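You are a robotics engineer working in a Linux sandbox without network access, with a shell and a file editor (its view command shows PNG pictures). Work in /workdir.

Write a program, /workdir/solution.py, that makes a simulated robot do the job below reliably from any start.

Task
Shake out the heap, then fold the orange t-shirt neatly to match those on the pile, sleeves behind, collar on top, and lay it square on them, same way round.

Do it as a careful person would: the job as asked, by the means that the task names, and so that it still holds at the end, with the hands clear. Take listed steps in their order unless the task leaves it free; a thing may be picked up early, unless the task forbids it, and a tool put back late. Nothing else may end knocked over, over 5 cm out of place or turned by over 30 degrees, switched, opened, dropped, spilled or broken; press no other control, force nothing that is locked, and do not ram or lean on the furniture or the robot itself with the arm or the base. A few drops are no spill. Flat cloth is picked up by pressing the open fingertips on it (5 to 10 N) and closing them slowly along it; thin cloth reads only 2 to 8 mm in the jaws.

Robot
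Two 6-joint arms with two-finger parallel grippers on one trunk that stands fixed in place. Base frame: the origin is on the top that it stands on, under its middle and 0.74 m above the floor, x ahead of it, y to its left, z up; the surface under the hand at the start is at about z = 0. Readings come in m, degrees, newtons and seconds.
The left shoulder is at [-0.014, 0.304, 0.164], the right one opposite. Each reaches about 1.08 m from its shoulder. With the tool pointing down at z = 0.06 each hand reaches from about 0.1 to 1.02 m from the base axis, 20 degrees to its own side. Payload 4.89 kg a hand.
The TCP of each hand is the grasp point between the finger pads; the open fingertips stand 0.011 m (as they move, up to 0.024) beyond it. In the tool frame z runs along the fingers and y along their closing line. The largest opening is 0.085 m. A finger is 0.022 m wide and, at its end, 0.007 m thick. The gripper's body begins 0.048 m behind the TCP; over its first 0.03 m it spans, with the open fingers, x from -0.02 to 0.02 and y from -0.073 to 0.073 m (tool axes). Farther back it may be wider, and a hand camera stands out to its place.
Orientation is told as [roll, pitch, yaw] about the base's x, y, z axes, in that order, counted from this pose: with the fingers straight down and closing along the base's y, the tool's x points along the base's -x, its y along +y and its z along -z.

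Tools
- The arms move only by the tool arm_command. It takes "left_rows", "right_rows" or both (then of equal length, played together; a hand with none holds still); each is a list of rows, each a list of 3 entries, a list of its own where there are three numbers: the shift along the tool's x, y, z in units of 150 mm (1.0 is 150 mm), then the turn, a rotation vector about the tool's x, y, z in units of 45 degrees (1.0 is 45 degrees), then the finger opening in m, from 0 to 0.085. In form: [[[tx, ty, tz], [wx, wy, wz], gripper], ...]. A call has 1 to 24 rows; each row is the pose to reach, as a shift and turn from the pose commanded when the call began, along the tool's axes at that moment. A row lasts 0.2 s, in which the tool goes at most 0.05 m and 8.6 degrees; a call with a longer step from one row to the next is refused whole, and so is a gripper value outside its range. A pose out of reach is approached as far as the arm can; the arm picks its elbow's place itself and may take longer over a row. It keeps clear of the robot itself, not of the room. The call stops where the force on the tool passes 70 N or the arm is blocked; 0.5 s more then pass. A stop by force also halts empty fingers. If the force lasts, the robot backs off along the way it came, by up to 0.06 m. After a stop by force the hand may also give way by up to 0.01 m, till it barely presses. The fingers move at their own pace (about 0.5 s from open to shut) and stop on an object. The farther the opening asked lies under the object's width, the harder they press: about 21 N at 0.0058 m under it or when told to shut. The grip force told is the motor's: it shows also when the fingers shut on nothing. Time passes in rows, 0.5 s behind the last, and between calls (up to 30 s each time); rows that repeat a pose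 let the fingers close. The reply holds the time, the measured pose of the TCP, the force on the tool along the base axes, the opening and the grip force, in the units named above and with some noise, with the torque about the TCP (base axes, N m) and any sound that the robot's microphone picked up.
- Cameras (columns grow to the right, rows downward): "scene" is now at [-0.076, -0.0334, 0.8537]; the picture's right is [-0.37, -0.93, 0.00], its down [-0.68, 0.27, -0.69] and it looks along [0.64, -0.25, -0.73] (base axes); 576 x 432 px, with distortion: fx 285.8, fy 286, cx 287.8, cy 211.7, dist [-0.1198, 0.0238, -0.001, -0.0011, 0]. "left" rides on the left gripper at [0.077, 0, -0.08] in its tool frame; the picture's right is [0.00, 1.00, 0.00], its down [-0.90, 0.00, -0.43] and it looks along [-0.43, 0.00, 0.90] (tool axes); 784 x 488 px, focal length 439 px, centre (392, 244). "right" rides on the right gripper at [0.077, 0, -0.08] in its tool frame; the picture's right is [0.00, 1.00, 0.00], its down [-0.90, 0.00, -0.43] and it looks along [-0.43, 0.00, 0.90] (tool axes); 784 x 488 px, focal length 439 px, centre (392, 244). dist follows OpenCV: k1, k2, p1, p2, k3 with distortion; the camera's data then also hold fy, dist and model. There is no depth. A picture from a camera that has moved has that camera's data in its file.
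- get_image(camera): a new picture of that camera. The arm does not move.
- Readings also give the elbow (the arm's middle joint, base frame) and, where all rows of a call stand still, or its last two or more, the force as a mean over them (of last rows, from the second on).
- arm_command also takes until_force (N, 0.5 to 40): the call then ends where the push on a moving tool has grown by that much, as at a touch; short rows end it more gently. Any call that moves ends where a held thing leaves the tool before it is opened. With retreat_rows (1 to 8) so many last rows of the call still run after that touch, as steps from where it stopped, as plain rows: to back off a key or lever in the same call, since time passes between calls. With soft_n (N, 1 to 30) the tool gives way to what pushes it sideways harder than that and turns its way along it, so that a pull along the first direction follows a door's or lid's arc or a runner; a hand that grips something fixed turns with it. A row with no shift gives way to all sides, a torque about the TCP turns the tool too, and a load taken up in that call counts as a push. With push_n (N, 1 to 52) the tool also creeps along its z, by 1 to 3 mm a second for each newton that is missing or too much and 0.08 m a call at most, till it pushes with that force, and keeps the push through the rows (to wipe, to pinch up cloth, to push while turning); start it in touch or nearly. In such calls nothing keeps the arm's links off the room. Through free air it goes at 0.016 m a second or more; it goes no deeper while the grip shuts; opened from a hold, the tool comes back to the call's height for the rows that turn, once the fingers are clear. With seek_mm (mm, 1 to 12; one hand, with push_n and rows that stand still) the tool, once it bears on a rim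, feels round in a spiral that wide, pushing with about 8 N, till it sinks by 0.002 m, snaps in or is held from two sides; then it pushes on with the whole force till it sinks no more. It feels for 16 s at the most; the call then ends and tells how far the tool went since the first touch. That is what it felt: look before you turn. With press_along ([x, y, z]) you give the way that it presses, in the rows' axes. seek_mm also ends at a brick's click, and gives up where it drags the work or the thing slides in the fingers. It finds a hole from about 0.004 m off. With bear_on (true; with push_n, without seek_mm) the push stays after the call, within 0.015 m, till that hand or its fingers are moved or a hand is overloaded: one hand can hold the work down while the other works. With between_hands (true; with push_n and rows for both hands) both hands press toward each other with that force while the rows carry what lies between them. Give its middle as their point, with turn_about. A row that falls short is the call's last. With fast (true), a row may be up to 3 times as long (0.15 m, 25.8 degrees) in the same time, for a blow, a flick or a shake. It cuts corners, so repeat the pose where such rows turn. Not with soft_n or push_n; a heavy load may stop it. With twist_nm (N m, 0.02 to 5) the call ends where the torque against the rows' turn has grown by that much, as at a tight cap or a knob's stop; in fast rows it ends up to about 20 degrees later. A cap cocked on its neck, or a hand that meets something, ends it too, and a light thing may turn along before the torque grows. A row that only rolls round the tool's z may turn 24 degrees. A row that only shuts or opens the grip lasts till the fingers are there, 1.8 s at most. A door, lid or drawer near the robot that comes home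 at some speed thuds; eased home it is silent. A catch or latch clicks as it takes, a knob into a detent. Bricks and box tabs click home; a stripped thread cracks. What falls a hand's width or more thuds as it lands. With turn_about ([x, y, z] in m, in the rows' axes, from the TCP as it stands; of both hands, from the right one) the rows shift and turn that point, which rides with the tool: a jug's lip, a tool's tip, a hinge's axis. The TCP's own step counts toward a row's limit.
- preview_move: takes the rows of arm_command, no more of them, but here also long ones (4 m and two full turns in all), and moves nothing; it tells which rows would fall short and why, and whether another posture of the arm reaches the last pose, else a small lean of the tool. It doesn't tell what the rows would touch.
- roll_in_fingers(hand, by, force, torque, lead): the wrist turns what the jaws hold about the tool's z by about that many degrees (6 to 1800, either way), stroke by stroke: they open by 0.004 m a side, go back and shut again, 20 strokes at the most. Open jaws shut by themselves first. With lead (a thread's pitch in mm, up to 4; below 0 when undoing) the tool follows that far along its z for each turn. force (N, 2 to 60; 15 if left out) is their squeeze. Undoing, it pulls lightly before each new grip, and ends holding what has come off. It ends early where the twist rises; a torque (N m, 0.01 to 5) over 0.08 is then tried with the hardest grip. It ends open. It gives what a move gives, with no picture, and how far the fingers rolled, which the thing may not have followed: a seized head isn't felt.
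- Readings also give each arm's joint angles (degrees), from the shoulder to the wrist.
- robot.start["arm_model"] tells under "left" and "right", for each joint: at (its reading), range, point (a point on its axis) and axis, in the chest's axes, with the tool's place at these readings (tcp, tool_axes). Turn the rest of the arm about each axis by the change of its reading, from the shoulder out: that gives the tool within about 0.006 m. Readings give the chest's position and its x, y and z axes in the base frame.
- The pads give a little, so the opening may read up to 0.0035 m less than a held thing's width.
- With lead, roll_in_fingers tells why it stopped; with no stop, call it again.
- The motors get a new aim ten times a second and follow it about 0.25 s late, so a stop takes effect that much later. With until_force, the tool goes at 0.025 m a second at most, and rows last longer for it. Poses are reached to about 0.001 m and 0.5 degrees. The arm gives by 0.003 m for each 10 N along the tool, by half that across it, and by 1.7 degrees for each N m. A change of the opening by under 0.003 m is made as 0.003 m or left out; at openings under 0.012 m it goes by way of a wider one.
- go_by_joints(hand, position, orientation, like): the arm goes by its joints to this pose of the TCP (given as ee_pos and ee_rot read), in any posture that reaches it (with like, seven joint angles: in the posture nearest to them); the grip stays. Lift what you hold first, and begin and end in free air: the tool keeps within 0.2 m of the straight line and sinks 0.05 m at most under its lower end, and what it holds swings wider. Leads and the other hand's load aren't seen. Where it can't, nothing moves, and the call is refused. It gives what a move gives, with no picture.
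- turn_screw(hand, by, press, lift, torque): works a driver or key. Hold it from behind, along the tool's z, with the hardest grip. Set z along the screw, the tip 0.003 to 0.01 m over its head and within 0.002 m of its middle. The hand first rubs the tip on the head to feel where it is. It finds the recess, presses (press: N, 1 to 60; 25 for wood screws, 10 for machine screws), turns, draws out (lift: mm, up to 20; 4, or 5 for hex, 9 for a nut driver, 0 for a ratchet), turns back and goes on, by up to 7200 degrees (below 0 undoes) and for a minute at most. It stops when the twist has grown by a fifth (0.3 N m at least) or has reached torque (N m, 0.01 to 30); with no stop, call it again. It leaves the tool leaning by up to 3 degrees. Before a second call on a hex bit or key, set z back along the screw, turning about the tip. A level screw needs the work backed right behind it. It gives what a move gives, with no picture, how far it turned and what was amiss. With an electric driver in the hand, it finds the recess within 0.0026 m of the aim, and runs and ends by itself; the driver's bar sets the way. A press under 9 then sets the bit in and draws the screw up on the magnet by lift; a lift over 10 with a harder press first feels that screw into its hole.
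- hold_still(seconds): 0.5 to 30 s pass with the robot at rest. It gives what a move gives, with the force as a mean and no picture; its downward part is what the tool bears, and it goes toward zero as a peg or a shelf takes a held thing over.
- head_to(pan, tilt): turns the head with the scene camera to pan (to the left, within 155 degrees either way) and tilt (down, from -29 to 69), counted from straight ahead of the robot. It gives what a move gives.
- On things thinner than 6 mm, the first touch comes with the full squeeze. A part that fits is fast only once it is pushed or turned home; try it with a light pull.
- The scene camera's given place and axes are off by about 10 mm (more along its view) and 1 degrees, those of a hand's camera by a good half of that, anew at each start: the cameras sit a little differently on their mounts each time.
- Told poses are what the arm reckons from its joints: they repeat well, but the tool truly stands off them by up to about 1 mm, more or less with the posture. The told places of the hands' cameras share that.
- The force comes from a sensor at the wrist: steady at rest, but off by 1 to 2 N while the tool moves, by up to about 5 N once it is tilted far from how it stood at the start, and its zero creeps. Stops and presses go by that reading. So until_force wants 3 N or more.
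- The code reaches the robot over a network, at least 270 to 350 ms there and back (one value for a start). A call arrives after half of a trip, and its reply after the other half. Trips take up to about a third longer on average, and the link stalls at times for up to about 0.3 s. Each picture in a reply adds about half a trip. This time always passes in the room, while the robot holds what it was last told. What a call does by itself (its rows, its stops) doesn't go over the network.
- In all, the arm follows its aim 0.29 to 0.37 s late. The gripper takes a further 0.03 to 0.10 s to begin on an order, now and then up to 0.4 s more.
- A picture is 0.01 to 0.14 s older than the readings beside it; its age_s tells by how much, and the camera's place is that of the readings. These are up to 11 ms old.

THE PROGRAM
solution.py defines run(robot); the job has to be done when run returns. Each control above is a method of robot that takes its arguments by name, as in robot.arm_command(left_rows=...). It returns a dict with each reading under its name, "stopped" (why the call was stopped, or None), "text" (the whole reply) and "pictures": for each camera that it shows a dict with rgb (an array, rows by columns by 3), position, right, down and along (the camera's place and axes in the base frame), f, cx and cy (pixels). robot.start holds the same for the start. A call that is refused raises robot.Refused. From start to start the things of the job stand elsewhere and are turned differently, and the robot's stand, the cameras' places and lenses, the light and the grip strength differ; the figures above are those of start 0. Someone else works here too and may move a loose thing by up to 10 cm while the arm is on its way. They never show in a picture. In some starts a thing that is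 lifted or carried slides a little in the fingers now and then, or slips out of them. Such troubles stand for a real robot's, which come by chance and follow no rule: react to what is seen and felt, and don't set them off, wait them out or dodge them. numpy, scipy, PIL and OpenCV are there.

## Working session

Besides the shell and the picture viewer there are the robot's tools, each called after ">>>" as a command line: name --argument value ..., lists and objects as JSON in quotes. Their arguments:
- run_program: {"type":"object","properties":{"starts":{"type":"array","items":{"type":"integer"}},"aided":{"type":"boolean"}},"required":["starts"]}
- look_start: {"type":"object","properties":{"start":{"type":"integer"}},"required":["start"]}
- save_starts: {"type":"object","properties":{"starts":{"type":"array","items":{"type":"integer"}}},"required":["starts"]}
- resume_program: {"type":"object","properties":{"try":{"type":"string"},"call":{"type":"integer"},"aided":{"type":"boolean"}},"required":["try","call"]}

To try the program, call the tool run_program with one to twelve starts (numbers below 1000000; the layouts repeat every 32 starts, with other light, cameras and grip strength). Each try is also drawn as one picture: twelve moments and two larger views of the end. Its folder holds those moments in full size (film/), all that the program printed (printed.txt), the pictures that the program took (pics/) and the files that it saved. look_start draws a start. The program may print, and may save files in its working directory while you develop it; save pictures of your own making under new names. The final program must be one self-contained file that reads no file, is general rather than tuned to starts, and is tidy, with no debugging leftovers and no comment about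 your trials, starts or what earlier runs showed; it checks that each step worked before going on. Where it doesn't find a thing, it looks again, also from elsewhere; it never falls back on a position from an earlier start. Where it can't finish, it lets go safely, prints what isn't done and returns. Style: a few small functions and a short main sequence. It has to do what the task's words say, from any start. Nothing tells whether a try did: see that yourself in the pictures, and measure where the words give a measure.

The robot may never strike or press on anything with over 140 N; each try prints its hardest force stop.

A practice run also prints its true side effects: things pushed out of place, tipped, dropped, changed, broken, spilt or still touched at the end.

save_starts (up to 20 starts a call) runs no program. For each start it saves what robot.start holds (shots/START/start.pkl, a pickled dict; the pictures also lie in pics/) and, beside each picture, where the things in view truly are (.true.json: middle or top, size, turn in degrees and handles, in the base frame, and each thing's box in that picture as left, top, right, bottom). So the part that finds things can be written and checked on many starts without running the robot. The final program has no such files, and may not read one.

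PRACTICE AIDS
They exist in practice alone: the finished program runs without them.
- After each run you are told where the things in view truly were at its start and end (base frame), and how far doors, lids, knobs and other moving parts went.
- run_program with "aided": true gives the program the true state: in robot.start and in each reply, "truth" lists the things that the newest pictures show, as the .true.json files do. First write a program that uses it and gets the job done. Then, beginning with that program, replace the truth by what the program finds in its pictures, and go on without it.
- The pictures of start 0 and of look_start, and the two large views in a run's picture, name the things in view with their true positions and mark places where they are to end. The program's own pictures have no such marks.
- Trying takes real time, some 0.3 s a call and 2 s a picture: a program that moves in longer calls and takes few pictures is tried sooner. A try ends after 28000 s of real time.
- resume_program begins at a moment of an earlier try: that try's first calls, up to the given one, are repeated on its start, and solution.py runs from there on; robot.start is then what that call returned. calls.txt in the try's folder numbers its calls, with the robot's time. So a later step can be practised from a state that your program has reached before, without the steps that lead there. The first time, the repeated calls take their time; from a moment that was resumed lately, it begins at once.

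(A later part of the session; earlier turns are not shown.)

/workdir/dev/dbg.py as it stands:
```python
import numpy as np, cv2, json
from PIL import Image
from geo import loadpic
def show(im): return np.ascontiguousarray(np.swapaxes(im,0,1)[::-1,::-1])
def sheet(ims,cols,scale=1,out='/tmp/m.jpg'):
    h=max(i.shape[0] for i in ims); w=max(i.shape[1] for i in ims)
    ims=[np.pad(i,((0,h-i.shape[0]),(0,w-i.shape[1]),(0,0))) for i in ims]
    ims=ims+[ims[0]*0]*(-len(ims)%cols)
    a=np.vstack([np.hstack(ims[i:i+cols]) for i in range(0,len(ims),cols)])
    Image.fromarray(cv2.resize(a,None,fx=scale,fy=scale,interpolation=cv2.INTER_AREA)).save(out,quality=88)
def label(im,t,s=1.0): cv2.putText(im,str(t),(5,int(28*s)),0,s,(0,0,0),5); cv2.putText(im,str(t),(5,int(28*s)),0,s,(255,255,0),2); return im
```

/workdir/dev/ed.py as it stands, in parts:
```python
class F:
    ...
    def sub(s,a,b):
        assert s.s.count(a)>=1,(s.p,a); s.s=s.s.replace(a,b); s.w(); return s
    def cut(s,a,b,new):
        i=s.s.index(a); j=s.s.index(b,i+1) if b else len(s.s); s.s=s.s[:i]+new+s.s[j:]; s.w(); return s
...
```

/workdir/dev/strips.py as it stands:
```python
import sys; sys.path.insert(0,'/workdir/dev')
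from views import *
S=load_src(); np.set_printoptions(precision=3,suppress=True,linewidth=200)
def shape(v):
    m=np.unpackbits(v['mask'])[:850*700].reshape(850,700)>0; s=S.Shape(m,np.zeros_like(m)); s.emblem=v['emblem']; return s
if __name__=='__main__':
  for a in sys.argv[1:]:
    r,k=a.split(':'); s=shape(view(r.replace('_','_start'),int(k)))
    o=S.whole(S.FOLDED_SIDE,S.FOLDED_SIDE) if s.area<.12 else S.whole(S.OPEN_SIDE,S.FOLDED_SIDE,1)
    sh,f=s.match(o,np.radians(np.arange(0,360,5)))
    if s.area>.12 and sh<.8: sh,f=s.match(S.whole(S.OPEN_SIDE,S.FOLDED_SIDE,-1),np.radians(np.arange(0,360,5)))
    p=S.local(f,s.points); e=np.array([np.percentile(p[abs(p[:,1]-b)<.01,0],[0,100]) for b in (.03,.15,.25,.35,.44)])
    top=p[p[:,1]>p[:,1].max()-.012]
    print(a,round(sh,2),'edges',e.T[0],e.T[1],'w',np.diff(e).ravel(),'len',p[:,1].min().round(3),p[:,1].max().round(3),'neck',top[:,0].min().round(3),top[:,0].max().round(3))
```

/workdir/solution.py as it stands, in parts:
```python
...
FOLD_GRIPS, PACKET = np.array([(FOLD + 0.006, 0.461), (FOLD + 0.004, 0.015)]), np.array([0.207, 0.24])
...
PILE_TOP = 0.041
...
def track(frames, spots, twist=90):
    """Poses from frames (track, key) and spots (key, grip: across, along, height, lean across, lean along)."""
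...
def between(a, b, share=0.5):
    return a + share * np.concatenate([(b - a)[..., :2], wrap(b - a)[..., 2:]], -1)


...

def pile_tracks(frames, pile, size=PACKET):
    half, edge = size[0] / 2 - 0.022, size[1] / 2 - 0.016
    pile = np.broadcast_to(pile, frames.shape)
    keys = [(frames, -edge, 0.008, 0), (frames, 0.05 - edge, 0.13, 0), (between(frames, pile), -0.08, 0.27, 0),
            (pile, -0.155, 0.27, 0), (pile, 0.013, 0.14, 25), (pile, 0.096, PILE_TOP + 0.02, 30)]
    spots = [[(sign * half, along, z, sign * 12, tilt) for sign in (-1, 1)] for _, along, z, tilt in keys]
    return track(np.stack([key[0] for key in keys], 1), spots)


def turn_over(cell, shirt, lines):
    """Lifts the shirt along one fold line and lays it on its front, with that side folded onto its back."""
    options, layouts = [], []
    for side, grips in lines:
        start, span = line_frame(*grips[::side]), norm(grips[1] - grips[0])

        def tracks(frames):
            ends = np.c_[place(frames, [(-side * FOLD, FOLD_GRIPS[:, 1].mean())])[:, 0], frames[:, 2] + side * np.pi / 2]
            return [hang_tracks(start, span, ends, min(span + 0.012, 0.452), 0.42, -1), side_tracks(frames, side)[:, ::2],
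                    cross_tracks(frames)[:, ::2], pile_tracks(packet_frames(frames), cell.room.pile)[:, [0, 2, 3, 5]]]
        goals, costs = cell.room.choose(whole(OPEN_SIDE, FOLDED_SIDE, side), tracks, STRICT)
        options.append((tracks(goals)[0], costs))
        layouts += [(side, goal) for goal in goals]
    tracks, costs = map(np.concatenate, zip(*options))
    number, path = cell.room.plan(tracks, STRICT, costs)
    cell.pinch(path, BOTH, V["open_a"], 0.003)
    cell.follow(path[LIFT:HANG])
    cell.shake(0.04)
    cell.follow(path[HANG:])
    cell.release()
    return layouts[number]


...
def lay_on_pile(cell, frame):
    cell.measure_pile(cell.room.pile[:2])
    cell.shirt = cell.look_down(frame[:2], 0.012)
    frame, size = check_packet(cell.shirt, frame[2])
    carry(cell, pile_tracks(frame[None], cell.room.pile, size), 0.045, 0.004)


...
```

```bash
cd /workdir; cat dev/v/b_arm.py; cat dev/finals.py; cat dev/crop.py; cat dev/dry.py
```

```text
# ---------------------------------------------------------------- the arms' reach
# A pose is the fingertips' x, y, z, the yaw, and the wrist's lean toward x and y (degrees).
# A stance is the left and the right hand's pose, and a path is a row of stances.

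SHOULDERS = np.array([[0.06, 0.42, 0.164], [0.06, -0.42, 0.164]])
REST = np.array([[0.4, 0.34, 0.42, 45, 0, 0], [0.45, -0.3, 0.42, -45, 0, 0]])
MAST = np.array([-0.05, 0.0])
POSTS = np.vstack([SHOULDERS * [1, 1, 0], [0, 0, 0.1]])
DOWN = np.diag([-1.0, 1.0, -1.0])
TIP = 0.0245
HAND = [(0, 0.022, -0.012), (0, -0.022, -0.012), (0, 0.036, -0.09), (0, -0.036, -0.09), (0.077, 0, -0.11), (0, 0, -0.17)]
RADII = np.array([0.016, 0.016, 0.036, 0.036, 0.033, 0.045, 0.055, 0.055, 0.055, 0.045, 0.045, 0.045, 0.06, 0.065, 0.055, 0.055, 0.07])
SHY = RADII + np.array([0.022, 0.022, 0.012, 0.012] + [0.006] * 9 + [0.04, 0.03, 0.015, 0.015])
LEANS = np.vstack([[0, 0], *[size * unit(np.arange(8) * np.pi / 4) for size in (14, 28, 42)]])
TWISTS = (0, 90, 180, 270)
PILE_TOP = 0.041
STEPS = 3


def tool_axes(poses):
    flat = np.reshape(poses, (-1, np.shape(poses)[-1]))
    lean = Rotation.from_rotvec(np.c_[-flat[:, 5], flat[:, 4], 0 * flat[:, 4]], degrees=True).as_matrix()
    yaw = Rotation.from_rotvec(flat[:, 3:4] * UP, degrees=True).as_matrix()
    return (lean @ yaw @ DOWN).reshape(*np.shape(poses)[:-1], 3, 3)


def leaned(poses, leans):
    """The poses with a lean added, given across and along the fingers' closing line."""
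    ahead = unit(np.radians(poses[..., 3]))
    added = leans[..., :1] * ahead + leans[..., 1:] * ahead[..., ::-1] * [-1, 1]
    return poses + np.concatenate([0 * added, 0 * added, added], -1)


def arm_balls(hand, poses):
    """The middles of balls that cover the arm, and the room that its joints have left."""
    axes, shoulder, side = tool_axes(poses), SHOULDERS[hand], 2 * hand - 1
    tip, z = poses[..., :3], axes[..., 2]
    wrist = tip - (TIP + 0.242) * z
    radius = norm((wrist - shoulder)[..., :2])
    swing = heading(wrist - shoulder) - side * np.arcsin(np.minimum(0.134 / radius, 1))
    across = np.stack([-np.sin(swing), np.cos(swing), 0 * swing], -1)
    link = np.cross(z, across)
    knuckle = wrist - 0.1 * link / norm(link)[..., None]
    forearm = knuckle - side * 0.134 * across
    span = norm(forearm - shoulder)[..., None]
    line, rise = (forearm - shoulder) / span, (span ** 2 + 0.425 ** 2 - 0.392 ** 2) / (2 * span)
    elbow = shoulder + rise * line + np.sqrt(np.maximum(0.425 ** 2 - rise ** 2, 0)) * np.cross(line, across)
    balls = [tip + axes @ spot for spot in HAND] + [wrist, knuckle]
    balls += [forearm + share * (elbow - forearm) for share in np.linspace(0, 1, 5)]
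    balls += [elbow + share * (shoulder - elbow) + side * 0.137 * across for share in np.linspace(0, 1, 4)]
    roll = np.radians(poses[..., 3]) - swing
    roll += wrap(heading(-np.einsum("...i,...ij", link, axes)) - roll)
    limits = [0.81 - span[..., 0], span[..., 0] - 0.2, radius - 0.19, 0.1 * (3.03 - abs(roll)), 0.002 * (55 - norm(poses[..., 4:]))]
    own = norm(np.stack(balls[:7], -2) - balls[-1][..., None, :]) - [0.1, 0.1, 0.135, 0.135, 0.105, 0.17, 0.22]
    return np.stack(balls, -2), np.concatenate([np.stack(limits, -1), own], -1)


def arms_gaps(left, right):
    pairs = ((left, right), (right, left))
    return np.concatenate([(norm(a[..., :9, None, :] - b[..., None, :, :]) - SHY - SHY[:9, None]).min(-1) for a, b in pairs], -1)


def shortfall(gaps):
    return 100 * np.maximum(0.008 - gaps.min(-1), 0)


def crossing(paths):
    return 10 * np.maximum(paths[..., 1, 1] - paths[..., 0, 1], 0).mean(-1)


def awkward(leans):
    """The cost of leaning otherwise than wished while cloth is taken or put down."""
    return (norm(leans) / 32) ** 4


class Room:
    """What is known of the table, the wall with its bins at the table's end, and the pile."""

    def __init__(self):
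        self.table = self.pile = self.pile_size = None
        self.random = np.random.default_rng(0)

    def off_pile(self, points):
        excess = abs(local(self.pile, points)) - self.pile_size / 2
        return norm(np.maximum(excess, 0)) + np.minimum(excess.max(-1), 0)

    def pile_box(self):
        corners = place(self.pile, np.array([(1, 1), (1, -1), (-1, -1), (-1, 1)]) * (self.pile_size / 2 + 0.015))
        return np.vstack([np.c_[corners, np.full(4, height)] for height in (0, PILE_TOP)])

    def ground(self, points):
        return PILE_TOP * (self.off_pile(points) < 0.01)

    def inside(self, points):
        """How far the points lie from the table's edges; it reaches at least to behind the right arm's foot."""
        spots = local(self.table, points)
        return np.minimum(-spots.max(-1), spots[..., 1] - local(self.table, POSTS[1, :2])[1] + 0.08)

    def free(self, points):
        """How much bare table there is around the points."""
        posts = (norm(points[..., None, :] - POSTS[:, :2]) - [0.1, 0.1, 0.07]).min(-1)
        return np.min([self.inside(points), self.off_pile(points) - 0.015, posts, points[..., 0] + 0.03], axis=0)

    def clearance(self, hand, poses):
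        """The arm's balls, and the room that they and its joints have left."""
        balls, slack = arm_balls(hand, poses)
        flat, height = balls[..., :2], balls[..., 2]
        foot = np.maximum(norm(flat) - 0.072, height - 0.12)
        gaps = np.min([foot, norm(flat - MAST) - 0.06, norm(flat - SHOULDERS[1 - hand, :2]) - 0.17], axis=0)
        gaps[..., 2:] = np.minimum(gaps, height)[..., 2:]
        if self.table is not None:
            wall = (self.table[:2] - flat) @ unit(self.table[2] - np.pi / 2) + 0.01
            bins = np.stack([wall - 0.11, abs(height - 0.46) - 0.1], -1)
            gaps = np.min([gaps, wall, norm(np.maximum(bins, 0)) + np.minimum(bins.max(-1), 0)], axis=0)
        if self.pile is not None:
            pile = np.hypot(np.maximum(self.off_pile(flat[..., :5, :]) - 0.015, 0), np.maximum(height[..., :5] - PILE_TOP + 0.012, 0))
            gaps[..., :5] = np.minimum(gaps[..., :5], pile)
        return balls, np.concatenate([gaps - RADII, slack], -1)

    def curtain(self, left, right, load):
        """How far cloth that hangs from the loaded hands stays from the arms and the table's edges."""
        a, b = ((left, right)[hand][..., :2, :].mean(-2, keepdims=True) for hand in (load[0], load[-1]))
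        off = np.concatenate([left[..., 8:, :], right[..., 8:, :], POSTS + 0 * a], -2) - a
        share = np.clip((off * (b - a))[..., :2].sum(-1) / (norm((b - a)[..., :2]) ** 2 + 1e-9), 0, 1)
        off -= share[..., None] * (b - a)
        gaps = np.hypot(norm(off[..., :2]), np.maximum(off[..., 2], 0)) - np.r_[RADII[8:], RADII[8:], 0.08, 0.08, 0.05]
        gaps = np.concatenate([gaps, self.inside(a[..., :2]), self.inside(b[..., :2])], -1)
        return (gaps - 0.02 + np.maximum(0.16 - a[..., 2], 0)) / 2

    def gaps(self, stances, load=()):
        (left, left_gaps), (right, right_gaps) = (self.clearance(hand, stances[..., hand, :]) for hand in BOTH)
        cloth = [self.curtain(left, right, load)] if load else []
        return np.concatenate([left_gaps, right_gaps, arms_gaps(left, right), *cloth], -1)

    def ease(self, wished, give, load=()):
        """Bends a path as little as it takes to keep the arms clear; gives it, its cost and its narrowest gap."""
        count, nudges = len(wished), np.tile([1e-4] * 3 + [0.02] * 3, 2)
        units = np.eye(12).reshape(12, 1, 2, 6) * give
        basis = leaned(wished + (units[:, :, :1] if load == BOTH else units) * [1, 1, 1, 0, 0, 0], units[..., 4:]) - wished
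        basis = basis.reshape(12, count, 12)
        finer = np.maximum(1 - abs(np.arange(2 * count - 1)[:, None] / 2 - np.arange(count)), 0)

        def bent(x):
            return wished.reshape(count, 12) + np.einsum("nk,knd->nd", x.reshape(count, 12), basis)

        def cost(x):
            tried = finer @ bent(x) + np.eye(13, 12, -1)[:, None] * nudges
            strain = (np.minimum(self.gaps(tried.reshape(13, -1, 2, 6), load) - 0.012, 0) ** 2).sum(-1) / 0.01 ** 2
            slope = np.einsum("nd,knd->nk", finer.T @ (strain[1:] - strain[0]).T / nudges, basis)
            steps = np.diff(x.reshape(count, 12), axis=0, prepend=0, append=0)
            return strain[0].sum() + 0.05 * x @ x + 0.5 * (steps ** 2).sum(), (slope - np.diff(steps, axis=0)).ravel() + 0.1 * x
        best = optimize.minimize(cost, np.zeros(give.size), jac=True, bounds=[(-4, 4)] * give.size, options={"maxfun": 70, "ftol": 1e-3})
        path = bent(best.x).reshape(count, 2, 6)
        return path, best.fun, self.gaps(divided(path, 0.03, 8), load).min()

    def rough(self, hand, poses):
        """For rows of key poses, a pinch first: the cost of each row at its best leans, and the arm's balls."""
        balls, gaps = self.clearance(hand, poses)
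        costs = shortfall(gaps)
        for key in range(poses.shape[1]):
            tight, leans = np.nonzero(costs[:, key])[0], LEANS if key else LEANS[abs(LEANS[:, 1]) < 1]
            if len(tight):
                tried, gaps = self.clearance(hand, leaned(poses[tight, key, None], leans))
                cost = shortfall(gaps) + awkward(leans) * (0.1 if 0 < key < poses.shape[1] - 1 else 1)
                balls[tight, key], costs[tight, key] = tried[np.arange(len(tight)), cost.argmin(1)], cost.min(1)
        return costs.sum(1), balls

    def rate(self, tracks, askew):
        """Rough costs and key stances for each way that the hands can share these tracks; askew is the cost of a crosswise grip."""
        load, arms = BOTH[2 - tracks.shape[2]:], {}
        for hand, grip, twist in itertools.product(load, range(len(load)), TWISTS):
            poses = tracks[:, :, grip].copy()
            roll = poses[..., 3] + twist - np.degrees(heading(poses[..., :2] - SHOULDERS[hand, :2])) + 20 * (2 * hand - 1)
            poses[..., 3] += twist - 360 * np.round(roll.mean(1) / 360)[:, None]
            costs, balls = self.rough(hand, poses)
            arms.setdefault((hand, grip), []).append((poses, costs + askew * (twist % 180 > 0), balls))
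        if load == BOTH:
            pairs = [pair for grip in BOTH for pair in itertools.product(arms[0, grip], arms[1, 1 - grip])]
        else:
            idle = 0 * tracks[:, :, 0] + REST[0]
            pairs = [((idle, 0, arm_balls(0, idle)[0]), arm) for arm in arms[1, 0]]
        stances = np.array([np.stack([a[0], b[0]], 2) for a, b in pairs])
        costs = [a[1] + b[1] for a, b in pairs] + crossing(stances) + (np.ptp(tracks[:, :, 0, 3], axis=1) / 90) ** 3
        for cost, (a, b), hopeful in zip(costs, pairs, costs < costs.min(0) + 12):
            left, right = a[2][hopeful], b[2][hopeful]
            cost[hopeful] += (shortfall(arms_gaps(left, right)) + shortfall(self.curtain(left, right, load))).sum(1)
            cost[~hopeful] += 30
        return costs, stances

    def plan(self, tracks, askew, extra=0):
        """The easiest of these tracks: its number, and its path from over the pinch on, with STEPS stances to each key."""
        costs, ways = self.rate(tracks, askew)
        extra, options = extra + 0 * costs, []
        order = np.argsort(costs + extra + 2 * costs.argsort(0).argsort(0), axis=None)
        for count, way in enumerate(zip(*np.unravel_index(order[:24], costs.shape))):
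            keys = np.vstack([ways[way][:1] + 0.13 * RISE, ways[way]])
            wished = np.vstack([*(np.linspace(a, b, STEPS, endpoint=False) for a, b in zip(keys, keys[1:])), keys[-1:]])
            give = freedom(wished, 0.12)
            give[STEPS] *= [0, 0, 0, 0, 1, 0]
            give[4 * STEPS:, :, :3] *= 0.3
            path, cost, gap = self.ease(wished, give, BOTH[2 - tracks.shape[2]:])
            cost = cost / 10 - 200 * min(gap, 0) + crossing(path) + awkward((path - wished)[[STEPS, -1], :, 4:]).sum()
            crosswise = abs(np.sin(np.radians(keys[0, :, 3] - tracks[way[1], 0, 0, 3])))[2 - tracks.shape[2]:].sum()
            options += [(cost + askew * crosswise + extra[way], way[1], path)] * bool(gap > -0.012)
            if options and (cost < 0.8 and not crosswise > 0.5 or count > 10):
                break
        if not options:
            raise Cramped("the arms cannot make that move")
        return min(options, key=lambda option: option[0])[1:]

    def choose(self, footprint, tracks, askew):
        """Six frames on the table where this footprint has room and the tracks that go with it are easy, and their costs."""
        footprint = filled(footprint)
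        frames = np.dstack([place(self.table, self.random.uniform(-0.8, 0, (5000, 6, 2))), self.random.uniform(-np.pi, np.pi, (5000, 6))])
        for count, errors in ((60, [0]), (24, [0]), (16, [0]), (7, 0.02 * unit(np.arange(4) * np.pi / 2) @ np.eye(2, 3))):
            cramped = 100 * np.maximum(0.025 - self.free(place(frames, footprint)).min(-1), 0)
            kept = np.argsort(cramped + self.random.uniform(0, 1.5, cramped.shape), axis=0)[:count], np.arange(6)
            frames, first = frames[kept].reshape(-1, 3), tracks(frames[kept].reshape(-1, 3))[0]
            later = sum(self.rate(track, askew)[0].min(0) for track in tracks(np.vstack([frames + error for error in errors]))[1:])
            overhang = 300 * np.maximum(0.02 - self.inside(first[:, -1, :, :2]), 0).max(1)
            costs = cramped[kept].ravel() + overhang + later.reshape(len(errors), -1).mean(0)
            total = costs + self.rate(first, askew)[0].min(0)
            outdone = ((total < total[:, None]) & (abs(wrap(frames[:, 2] - frames[:, 2:])) < 0.4)).sum(1) > 2
            order = np.argsort(total + 10 * outdone)[:6]
            best = frames[order]
            frames = best + self.random.normal(0, [0.02, 0.02, 0.1], (count // 2 + 1, 6, 3)) * np.linspace(0, 1.2, count // 2 + 1)[:, None, None]
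        return best, costs[order]


def freedom(path, share):
    """How far each number of a path may readily give: the place by a share of its height, and the lean."""
    return np.minimum(path[..., 2:3], 0.4) * [share, share, share / 2, 0, 0, 0] + [0, 0, 0, 0, 20, 20]


def track(frames, spots, twist=90):
    """Poses from frames (track, key) and spots (key, grip: across, along, height, lean across, lean along)."""
    spots = np.array(spots, float)
    frames = np.broadcast_to(frames, (len(frames), len(spots), 3))
    yaw = np.degrees(np.unwrap(frames[..., 2:], axis=1)) + twist
    columns = [place(frames, spots[..., :2]), spots[..., 2:3], yaw[..., None], place(frames * [0, 0, 1], spots[..., 3:])]
    return np.concatenate([np.broadcast_to(c, (len(frames), *spots.shape[:2], c.shape[-1])) for c in columns], -1)


def between(a, b, share=0.5):
    return a + share * np.concatenate([(b - a)[..., :2], wrap(b - a)[..., 2:]], -1)


def divided(stances, shift, turn):
    """The path through these stances in steps of at most this shift and turn."""
    legs = [stances[:1]]
    for a, b in zip(stances, stances[1:]):
        lean = norm((b - a)[:, 4:])
        count = max((lean + abs(b - a)[:, 3]).max() / turn, (norm((b - a)[:, :3]) + TIP * np.radians(lean)).max() / shift)
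        legs.append(np.linspace(a, b, int(count) + 2)[1:])
    return np.vstack(legs)
"""usage: finals.py batch... -> metrics of each look at the pile after laying"""
import sys,re; sys.path.insert(0,'/workdir/dev')
from strips import *
out=[]
for b in sys.argv[1:]:
  for f in sorted(glob.glob(f'runs/{b}_*/log.txt')):
    run=f.split('/')[1]; last=''; 
    for l in open(f):
        if '>> ' in l: last=l.split('>> ')[1].strip(); rel=False
        if ' release ' in l: rel=True
        m=re.search(r'picture (\d+) down',l)
        if m and (last=='check_stack' or last=='lay_on_pile' and rel):
            v=view(run,int(m[1])); s=shape(v); p=S.local(v['pile'],s.points); res=[]
            for ax,sg in ((0,-1),(0,1),(1,-1),(1,1)):
                prof=[ (sg*p[abs(p[:,1-ax]-t)<.004,ax]).max() for t in np.arange(-.08,.081,.01)]
                res.append((np.median(prof),(sg*p[:,ax]).max()))
            res=np.array(res); fr,sz=s.rectangle(v['pile'][2])
            t=v['truth']; t=t['things'] if isinstance(t,dict) else t or []
            print(run,m[1],'pile',v['size'],'med',res[:,0],'out',res[:,1]-res[:,0],'emb',None if s.emblem is None else S.local(v['pile'],s.emblem),'turn',np.degrees(fr[2]-v['pile'][2]).round(),'fill',round(s.area/sz.prod(),2))
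            out.append(run.replace('start','')+':'+m[1]+':.056')
print(*out)
import sys; sys.path.insert(0,'/workdir/dev')
from strips import *
from dbg import sheet,label
# usage: crop.py scale cols run:k[:height] ...   rectified crops, 5 cm ticks
def crop(run,k,h=None,wide=.17,half=.17,res=.0008):
    if k<0: k+=1+len(glob.glob(f'/workdir/runs/{run}/view*.pkl'))
    v=view(run,k); s=shape(v); on=v['pile'] is not None and S.norm(s.centre-v['pile'][:2])<.08
    f,sz=s.rectangle(v['pile'][2] if on else S.heading(s.emblem-s.centre) if s.emblem is not None else .7)
    if on: f=v['pile']
    elif sz[0]>sz[1]*1.3: f[2]+=np.pi/2
    if s.area>.085: half=wide=.3
    g=np.stack(np.meshgrid(np.arange(-wide,wide,res*wide/.17),np.arange(half,-half,-res*wide/.17)),-1); P=S.place(f,g.reshape(-1,2)).reshape(g.shape)
    best=np.zeros(g.shape[:2]); out=np.zeros((*best.shape,3),'u1')
    for pic in v['pics']:
        rays=np.dstack([P,np.full(best.shape,h or v['height'])])-pic['position']; d=rays@pic['along']
        u,w=((pic[c]+pic['f']*(rays@pic[x])/d).astype('f4') for c,x in (('cx','right'),('cy','down')))
        q=cv2.remap(S.colours(dict(pic,blind=[]))[3].astype('f4'),u,w,1)/(1+S.norm(rays[...,:2])); out[q>best]=cv2.remap(pic['rgb'],u,w,1)[q>best]; best=np.maximum(best,q)
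    to=lambda p: np.round((np.array(p)*[1,-1]+[wide,half])/(res*wide/.17)).astype('i4')
    for x in np.arange(-.3,.31,.05):
        for y in np.arange(-.3,.31,.05): cv2.circle(out,to([x,y]),1,(0,0,0),-1)
    if s.area<.085: cv2.rectangle(out,to([-.1075,-.122]),to([.1075,.122]),(0,0,255),1)
    return label(out,f"{run.split('start')[1]}:{k} {sz[0]:.3f}x{sz[1]:.3f}",.7)
if __name__=='__main__':
    ims=[]
    for a in sys.argv[3:]:
        r,k,*h=a.split(':')
        try: ims.append(crop(r.replace('_','_start'),int(k),*map(float,h)))
        except Exception as e: print(a,repr(e))
    sheet(ims,int(sys.argv[2]),float(sys.argv[1]))
"""Runs each step on synthetic silhouettes with the kinematic stand-in."""
import sys; sys.path.insert(0,'/workdir/dev')
from lib import *; import time, pickle, inspect
from dbg import *
from fake import Fake
S=load_src(); np.set_printoptions(precision=2,suppress=True,linewidth=220)
VERB=os.environ.get('V'); L=pickle.load(open('/workdir/dev/layouts.pkl','rb'))
S.from_above=lambda *a: [np.zeros(S.GRID.shape[:2],bool)]*4
def shape(poly,emblem=None):
    m=np.zeros(S.GRID.shape[:2],'u1'); cv2.fillPoly(m,[px(S,poly)],1); w=np.zeros_like(m)
    if emblem is not None: cv2.circle(w,px(S,emblem),24,1,-1)
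    return S.Shape(m>0,w>0)
def nm(j): return f'L{j}' if j<29 else f'R{j-29}' if j<58 else f'G{j-58}' if j<76 else f'cloth{j-76}'
def outline(l,r): return np.vstack([r,S.mirror(l,-1)[::-1]])
def cell(n):
    r=Fake(n); c=S.Cell(r); l=L[n]; a=np.radians(round(l['angle']/45)*45)
    c.room.table=np.array([*(l['hi'][0]*S.unit(a)+l['hi'][1]*S.unit(a-np.pi/2)),a])
    p=l['pile'][0] if l['pile'] else l['guess']
    c.room.pile=np.array([*p[0],np.radians(p[1])]); c.room.pile_size=np.array([.215,.244])
    c.picture=lambda h: None; c.without_pile=lambda p: p; c.measure_pile=lambda p: (c.look_down(p,0),1)
    def look_down(*a):
        S.Cell.look_down(c,*a); return c.look()
    c.look_down=look_down
    c.notes=[]; c.worst=1; c.goals=[]
    ch,pl,es=c.room.choose,c.room.plan,c.room.ease
    def choose(foot,tr,k):
        t=time.time(); r=ch(foot,tr,k); c.notes.append(f'ch {r[1][0]:.1f} ({time.time()-t:.1f}s)'); c.goals+=[(g,np.array(foot)) for g in r[0]]; return r
    def ease(*a): r=es(*a); c.eases.append(r); return r
    def plan(*a):
        t=time.time(); c.eases=[]
        try: r=pl(*a)
        except S.Trouble:
            e=max(c.eases,key=lambda e:e[2]); g=c.room.gaps(e[0],S.BOTH[2-a[0].shape[2]:]); i,j=np.unravel_index(g.argmin(),g.shape)
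            c.notes.append(f"best {e[2]:.3f} at {i} {nm(j)} {e[0][i,0]} {e[0][i,1]}"); raise
        e=[e for e in c.eases if e[0] is r[1]][0]; c.notes.append(f'pl#{r[0]} {e[1]:.0f} {e[2]:.3f} ({len(c.eases)},{time.time()-t:.1f}s)'); c.plan=r[1]; c.notes.append('tw'+''.join(str(int(abs(np.sin(np.radians(y-a[0][r[0],0,0,3])))>.5)) for y in r[1][3,:,3]))
        if c.goals: c.goal=c.goals[r[0]%len(c.goals)]
        return r
    c.eases=[]; c.room.choose,c.room.plan,c.room.ease=choose,plan,ease
    send=c.send
    def s2(path,hands=S.BOTH,**k):
        g=c.room.gaps(np.array(path)); i,j=np.unravel_index(g.argmin(),g.shape); c.worst=min(c.worst,g.min())
        if VERB and g.min()<-.008: print('        !','/'.join(f.function for f in inspect.stack()[1:4]),i,len(path),nm(j),g.min().round(3),*np.array(path)[i])
        send(path,hands,**k); r.yaw_hint={h:np.array(path)[-1,h,3] for h in hands}; r.fix_joints()
    c.send=s2
    c.overview()
    return c
def draw(c,title,polys):
    im=np.full((*S.GRID.shape[:2],3),90,'u1'); im[c.room.free(S.GRID)>0]=(215,190,150)
    cv2.polylines(im,[px(S,S.place(c.room.pile,c.room.pile_size/2*np.array([[1,1],[1,-1],[-1,-1],[-1,1]])))],True,(0,0,255),2)
    for p,col in zip(polys,((200,100,30),(0,140,0),(0,0,0))): cv2.polylines(im,[px(S,p)],True,col,2)
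    for h in (0,1): p=c.plan[S.STEPS:,h]; col=[(255,0,0),(0,0,255)][h]; cv2.polylines(im,[px(S,p[:,:2])],False,col,2); cv2.circle(im,px(S,p[0,:2]),6,col,-1)
    return label(show(im)[60:560,130:730].copy(),title,.9)
def step(c,name,f):
    c.notes.clear(); c.goals.clear(); c.worst=1; t=c.state['time']; t0=time.time()
    try: r=f()
    except S.Trouble as e: r=None; c.notes.append('TROUBLE '+str(e))
    c.overview()
    print('   ',name,*c.notes,'worst',np.round(c.worst,3),f"{c.state['time']-t:.0f}s cpu {time.time()-t0:.0f}",flush=True); return r
rng=np.random.default_rng(int(os.environ.get('SEED',0)))
def noisy(f,about=(0,.25)):
    g=f+[0,0,rng.normal(0,.035)]; g[:2]+=S.place(f,[about])[0]-S.place(g,[about])[0]+rng.normal(0,.014,2); return g
def open_shirt(frame,up=True): return shape(S.place(frame,outline(S.OPEN_SIDE,S.OPEN_SIDE)),S.place(frame,[S.EMBLEM])[0] if up else None)
def fold(c,frame,ims,n,sides=(-1,1)):
    full=S.place(frame,outline(S.OPEN_SIDE,S.OPEN_SIDE)); c.shirt=open_shirt(frame)
    r=step(c,'A',lambda:S.turn_over(c,c.shirt,[(s,S.place(frame,S.mirror(S.FOLD_GRIPS,s))) for s in sides]))
    if r is None: return False
    side,f=r; f=noisy(f); half=S.place(f,S.whole(S.OPEN_SIDE,S.FOLDED_SIDE,side)); ims.append(draw(c,f'{n} A side {side}',[full,half]))
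    def shows(*a):
        def look(): c.shirt=shape(*a); return c.shirt
        c.look=look
    shows(half); f2=step(c,'B',lambda:S.fold_side(c,side,f))
    if f2 is None: return True
    shows(S.place(f,outline(S.FOLDED_SIDE,S.FOLDED_SIDE))); r=step(c,'C',lambda:S.fold_across(c,f2))
    pk=S.place(f2,np.array([(-.1,0),(.1,0),(.1,.25),(-.1,.25)])+[0,.245]); shows(pk,None); c.finish=True
    if r is not None: step(c,'D',lambda:S.lay_on_pile(c,r)); ims.append(draw(c,f'{n} D',[pk]))
    return True
def shoulders(c,frame,ims,n,poly=None,up=True):
    c.shirt=open_shirt(frame,up) if poly is None else shape(poly,S.place(frame,[S.EMBLEM])[0] if up else None); old=c.goal=None
    step(c,f'shoulders {up}',lambda:S.spread_by_shoulders(c,c.shirt,frame))
    if c.goal is None: return None
    g,foot=c.goal; w=S.place(g,foot); new=np.array([*(w[4]+w[5])/2,S.heading(w[0]-w[4]+w[1]-w[5])]); ims.append(draw(c,f'{n} shoulders',[c.shirt.hull,w[[0,2,3,1,5,4]]])); return noisy(new)
if __name__=='__main__':
    ims=[]
    for n in map(int,sys.argv[1:]):
        c=cell(n); sh=L[n]['shirt']; print(n)
        if sh['lies_open']>.9:
            q=np.array(sh['own_corners'])[:,:2]; hem=(q[0]+q[1])/2; frame=np.array([*hem,S.heading(np.array(sh['neck'][:2])-hem)])
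        else:
            ctr=np.array(sh['centre'][:2]); c.shirt=shape(ctr+.09*S.unit(np.arange(12)*np.pi/6)); c.goal=None; step(c,'dangle',lambda:S.dangle(c,c.shirt,0))
            if c.goal is None: continue
            g,foot=c.goal; rope=S.place(noisy(g,(0,0)),[(-.02,0),(.02,0),(.08,-.3),(.02,-.52),(-.02,-.52),(-.08,-.3)]); ims.append(draw(c,f'{n} dangle',[rope]))
            c.shirt=shape(rope); c.goal=None
            step(c,'ends',lambda:S.spread_by_ends(c,c.shirt))
            if c.goal is None: continue
            g,foot=c.goal; way=-np.sign(foot[0][0]); g=noisy(g,(0,0))
            side=rng.choice([-1,1]); tri=S.mirror(np.array([(.28,.38),(.16,.455),(.055,.495),(-.055,.495),(-.16,.455),(-.28,.38),(-.222,.28),(-.182,.29),(-.182,0)]),side)
            held=S.line_frame(*tri[[0,-1]][::side]); P=S.local(held,tri); assert P[:,1].mean()<0
            frame=np.array([0,0,g[2]-held[2]+np.pi/2]); frame[:2]=g[:2]-S.place(frame,[held[:2]])[0]; tri=S.place(frame,tri); ims.append(draw(c,f'{n} ends',[rope,tri]))
            frame=shoulders(c,frame,ims,n,tri,rng.random()<.5)
            if frame is None: continue
        for _ in range(3):
            if fold(c,frame,ims,n): break
            frame=shoulders(c,frame,ims,n)
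            if frame is None: break
    sheet(ims,7 if len(ims)>8 else 4,.45 if len(ims)>8 else .7,os.environ.get('OUT','/tmp/m.jpg'))
```

```bash
cd /workdir; for s in 320 336 344 350 361 367 369 372 379 383; do awk -v s=$s '/>> lay_on_pile/{f=1;n=0} f&&/picture/{n++; if(n==2){k=$(NF-2)}} END{printf "014_%s:%s ", s,k}' runs/014_start$s/log.txt; done > /tmp/args; cat /tmp/args; python3 dev/crop.py 0.75 5 $(cat /tmp/args)
```

```text
014_320:6 014_336:22 014_344:14 014_350:10 014_361:6 014_367:6 014_369:17 014_372:12 014_379:16 014_383:12 
```

View /tmp/m.jpg

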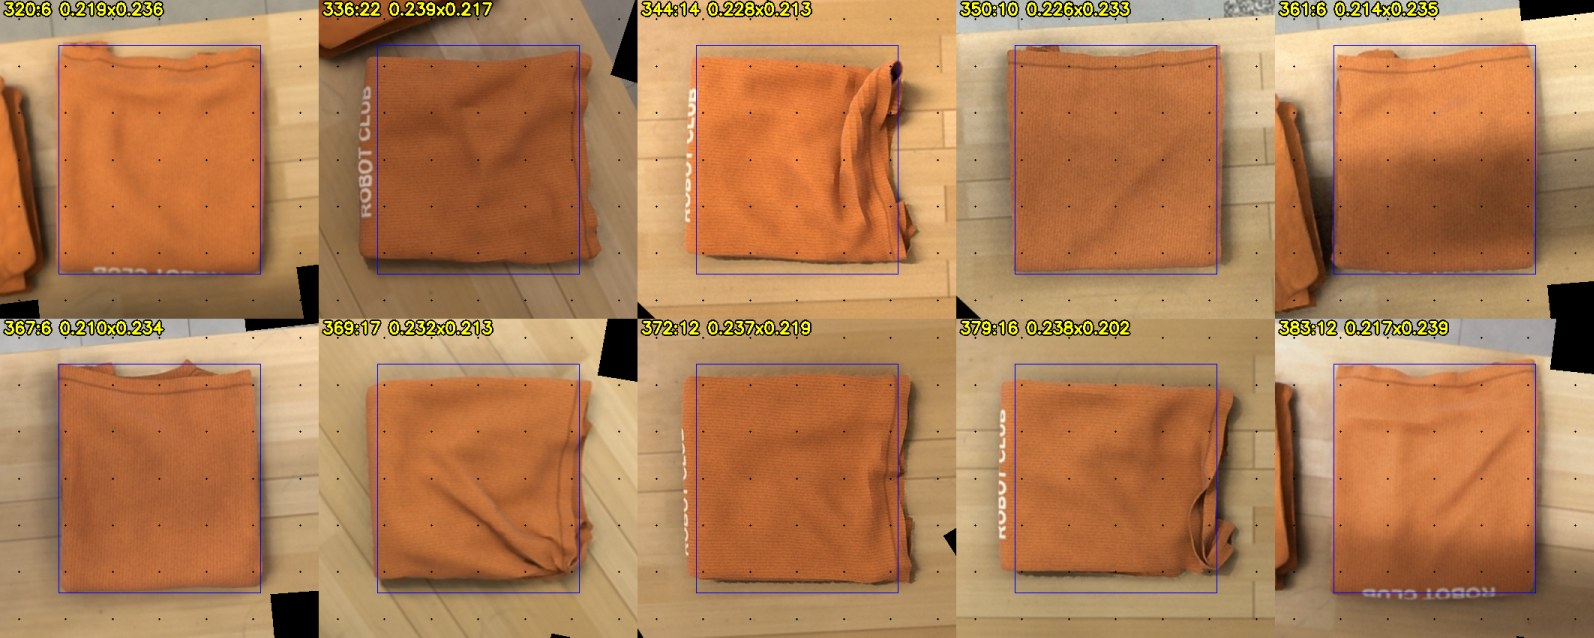

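```bash
cd /workdir; cat > /tmp/e.py <<'EOF'
import sys; sys.path.insert(0,'/workdir/dev')
from ed import F
F('d_task').cut("def pile_tracks(", "def turn_over(", '''def pile_tracks(frames, pile, size=PACKET):
    half, edge = size[0] / 2 - V["d_side"], size[1] / 2 - V["d_in"]
    pile = np.broadcast_to(pile, frames.shape)
    keys = [(frames, edge, 0.008, 0), (frames, edge - 0.05, 0.13, 0), (between(frames, pile), 0.08, 0.27, 0),
            (pile, 0.155, 0.27, 0), (pile, -0.013, 0.14, -V["d_lean"] * 5 / 6), (pile, V["d_in"] - 0.112, PILE_TOP + 0.02, -V["d_lean"])]
    spots = [[(sign * half, along, z, sign * 12, tilt) for sign in (-1, 1)] for _, along, z, tilt in keys]
    return track(np.stack([key[0] for key in keys], 1), spots)


''').sub('size), 0.045, 0.004)', 'size), V["d_open"], 0.005)')
EOF
cat dev/ed.py; python3 /tmp/e.py
cat > dev/v/y_var.py <<'EOF'


import os
try: _n = int(os.getcwd().split('start')[-1].split('_')[0])
except ValueError: _n = int(os.environ.get('N', 0))
V = dict(twist=90, lean=40, crease=.243, in_a=.022, in_b=.012, w=.04, end_z=.02, cap=3000, open_a=.04, cuff_in=.012, open_b=.028, cuff=.007, hem=.009, once=True)
V.update([dict(d_side=.022, d_in=.016, d_open=.045, d_lean=30), dict(d_side=.02, d_in=.024, d_open=.055, d_lean=30), dict(d_side=.018, d_in=.012, d_open=.04, d_lean=45)][_n // 32 % 3])
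SHOULDER_GRIPS = np.array([(-.14, .446), (.14, .446)])
EOF
cat >> dev/v/z_dev.py <<'EOF'
_cs = check_stack
def check_stack(c):
    try: _cs(c)
    finally:
        if V.get('once'): raise Enough
EOF
sh build.sh; grep -n "def pile_tracks" -A12 solution.py; timeout 500 python3 dev/dry.py 0 1 2 3 2>&1 | tail -30
```

```text
class F:
    def __init__(s,n): s.p=f'/workdir/dev/v/{n}.py'; s.s=open(s.p).read()
    def sub(s,a,b):
        assert s.s.count(a)>=1,(s.p,a); s.s=s.s.replace(a,b); s.w(); return s
    def cut(s,a,b,new):
        i=s.s.index(a); j=s.s.index(b,i+1) if b else len(s.s); s.s=s.s[:i]+new+s.s[j:]; s.w(); return s
    def w(s): open(s.p,'w').write(s.s)
961:def pile_tracks(frames, pile, size=PACKET):
962-    half, edge = size[0] / 2 - V["d_side"], size[1] / 2 - V["d_in"]
963-    pile = np.broadcast_to(pile, frames.shape)
964-    keys = [(frames, edge, 0.008, 0), (frames, edge - 0.05, 0.13, 0), (between(frames, pile), 0.08, 0.27, 0),
965-            (pile, 0.155, 0.27, 0), (pile, -0.013, 0.14, -V["d_lean"] * 5 / 6), (pile, V["d_in"] - 0.112, PILE_TOP + 0.02, -V["d_lean"])]
966-    spots = [[(sign * half, along, z, sign * 12, tilt) for sign in (-1, 1)] for _, along, z, tilt in keys]
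967-    return track(np.stack([key[0] for key in keys], 1), spots)
968-
969-
970-def turn_over(cell, shirt, lines):
971-    """Lifts the shirt along one fold line and lays it on its front, with that side folded onto its back."""
972-    options, layouts = [], []
973-    for side, grips in lines:
0
    A ch 10.6 (9.8s) ch 10.0 (9.3s) pl#8 7 0.006 (5,2.2s) tw00 worst 0.006 37s cpu 21
    B pl#0 2 0.012 (1,0.5s) tw00 worst 0.012 23s cpu 1
    C pl#0 21 -0.009 (12,3.1s) tw00 worst -0.001 31s cpu 3
    D pl#0 8 0.000 (1,0.2s) tw00 worst 0.012 28s cpu 0
1
    A ch 6.8 (10.2s) ch 5.9 (10.0s) pl#7 10 0.006 (12,6.0s) tw00 worst 0.006 33s cpu 26
    B pl#0 1 0.012 (1,0.4s) tw00 worst 0.012 22s cpu 1
    C pl#0 11 0.001 (12,3.5s) tw00 worst 0.005 31s cpu 4
    D pl#0 2 0.007 (12,4.0s) tw00 worst 0.009 33s cpu 4
2
    A ch 4.7 (10.3s) ch 5.0 (10.3s) pl#6 4 0.008 (1,0.5s) tw00 worst 0.009 36s cpu 21
    B pl#0 1 0.012 (1,0.6s) tw00 worst 0.012 22s cpu 1
    C pl#0 6 -0.002 (12,3.0s) tw00 worst -0.003 30s cpu 3
    D pl#0 3 0.000 (1,0.3s) tw00 worst 0.012 27s cpu 1
3
    A ch 3.2 (9.5s) ch 2.6 (10.3s) pl#6 2 0.010 (1,0.4s) tw00 worst 0.01 35s cpu 20
    B pl#0 1 0.011 (1,0.4s) tw00 worst 0.011 22s cpu 1
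    C pl#0 4 0.005 (12,3.3s) tw00 worst 0.008 29s cpu 4
    D pl#0 0 0.009 (1,0.2s) tw00 worst 0.012 29s cpu 0
```

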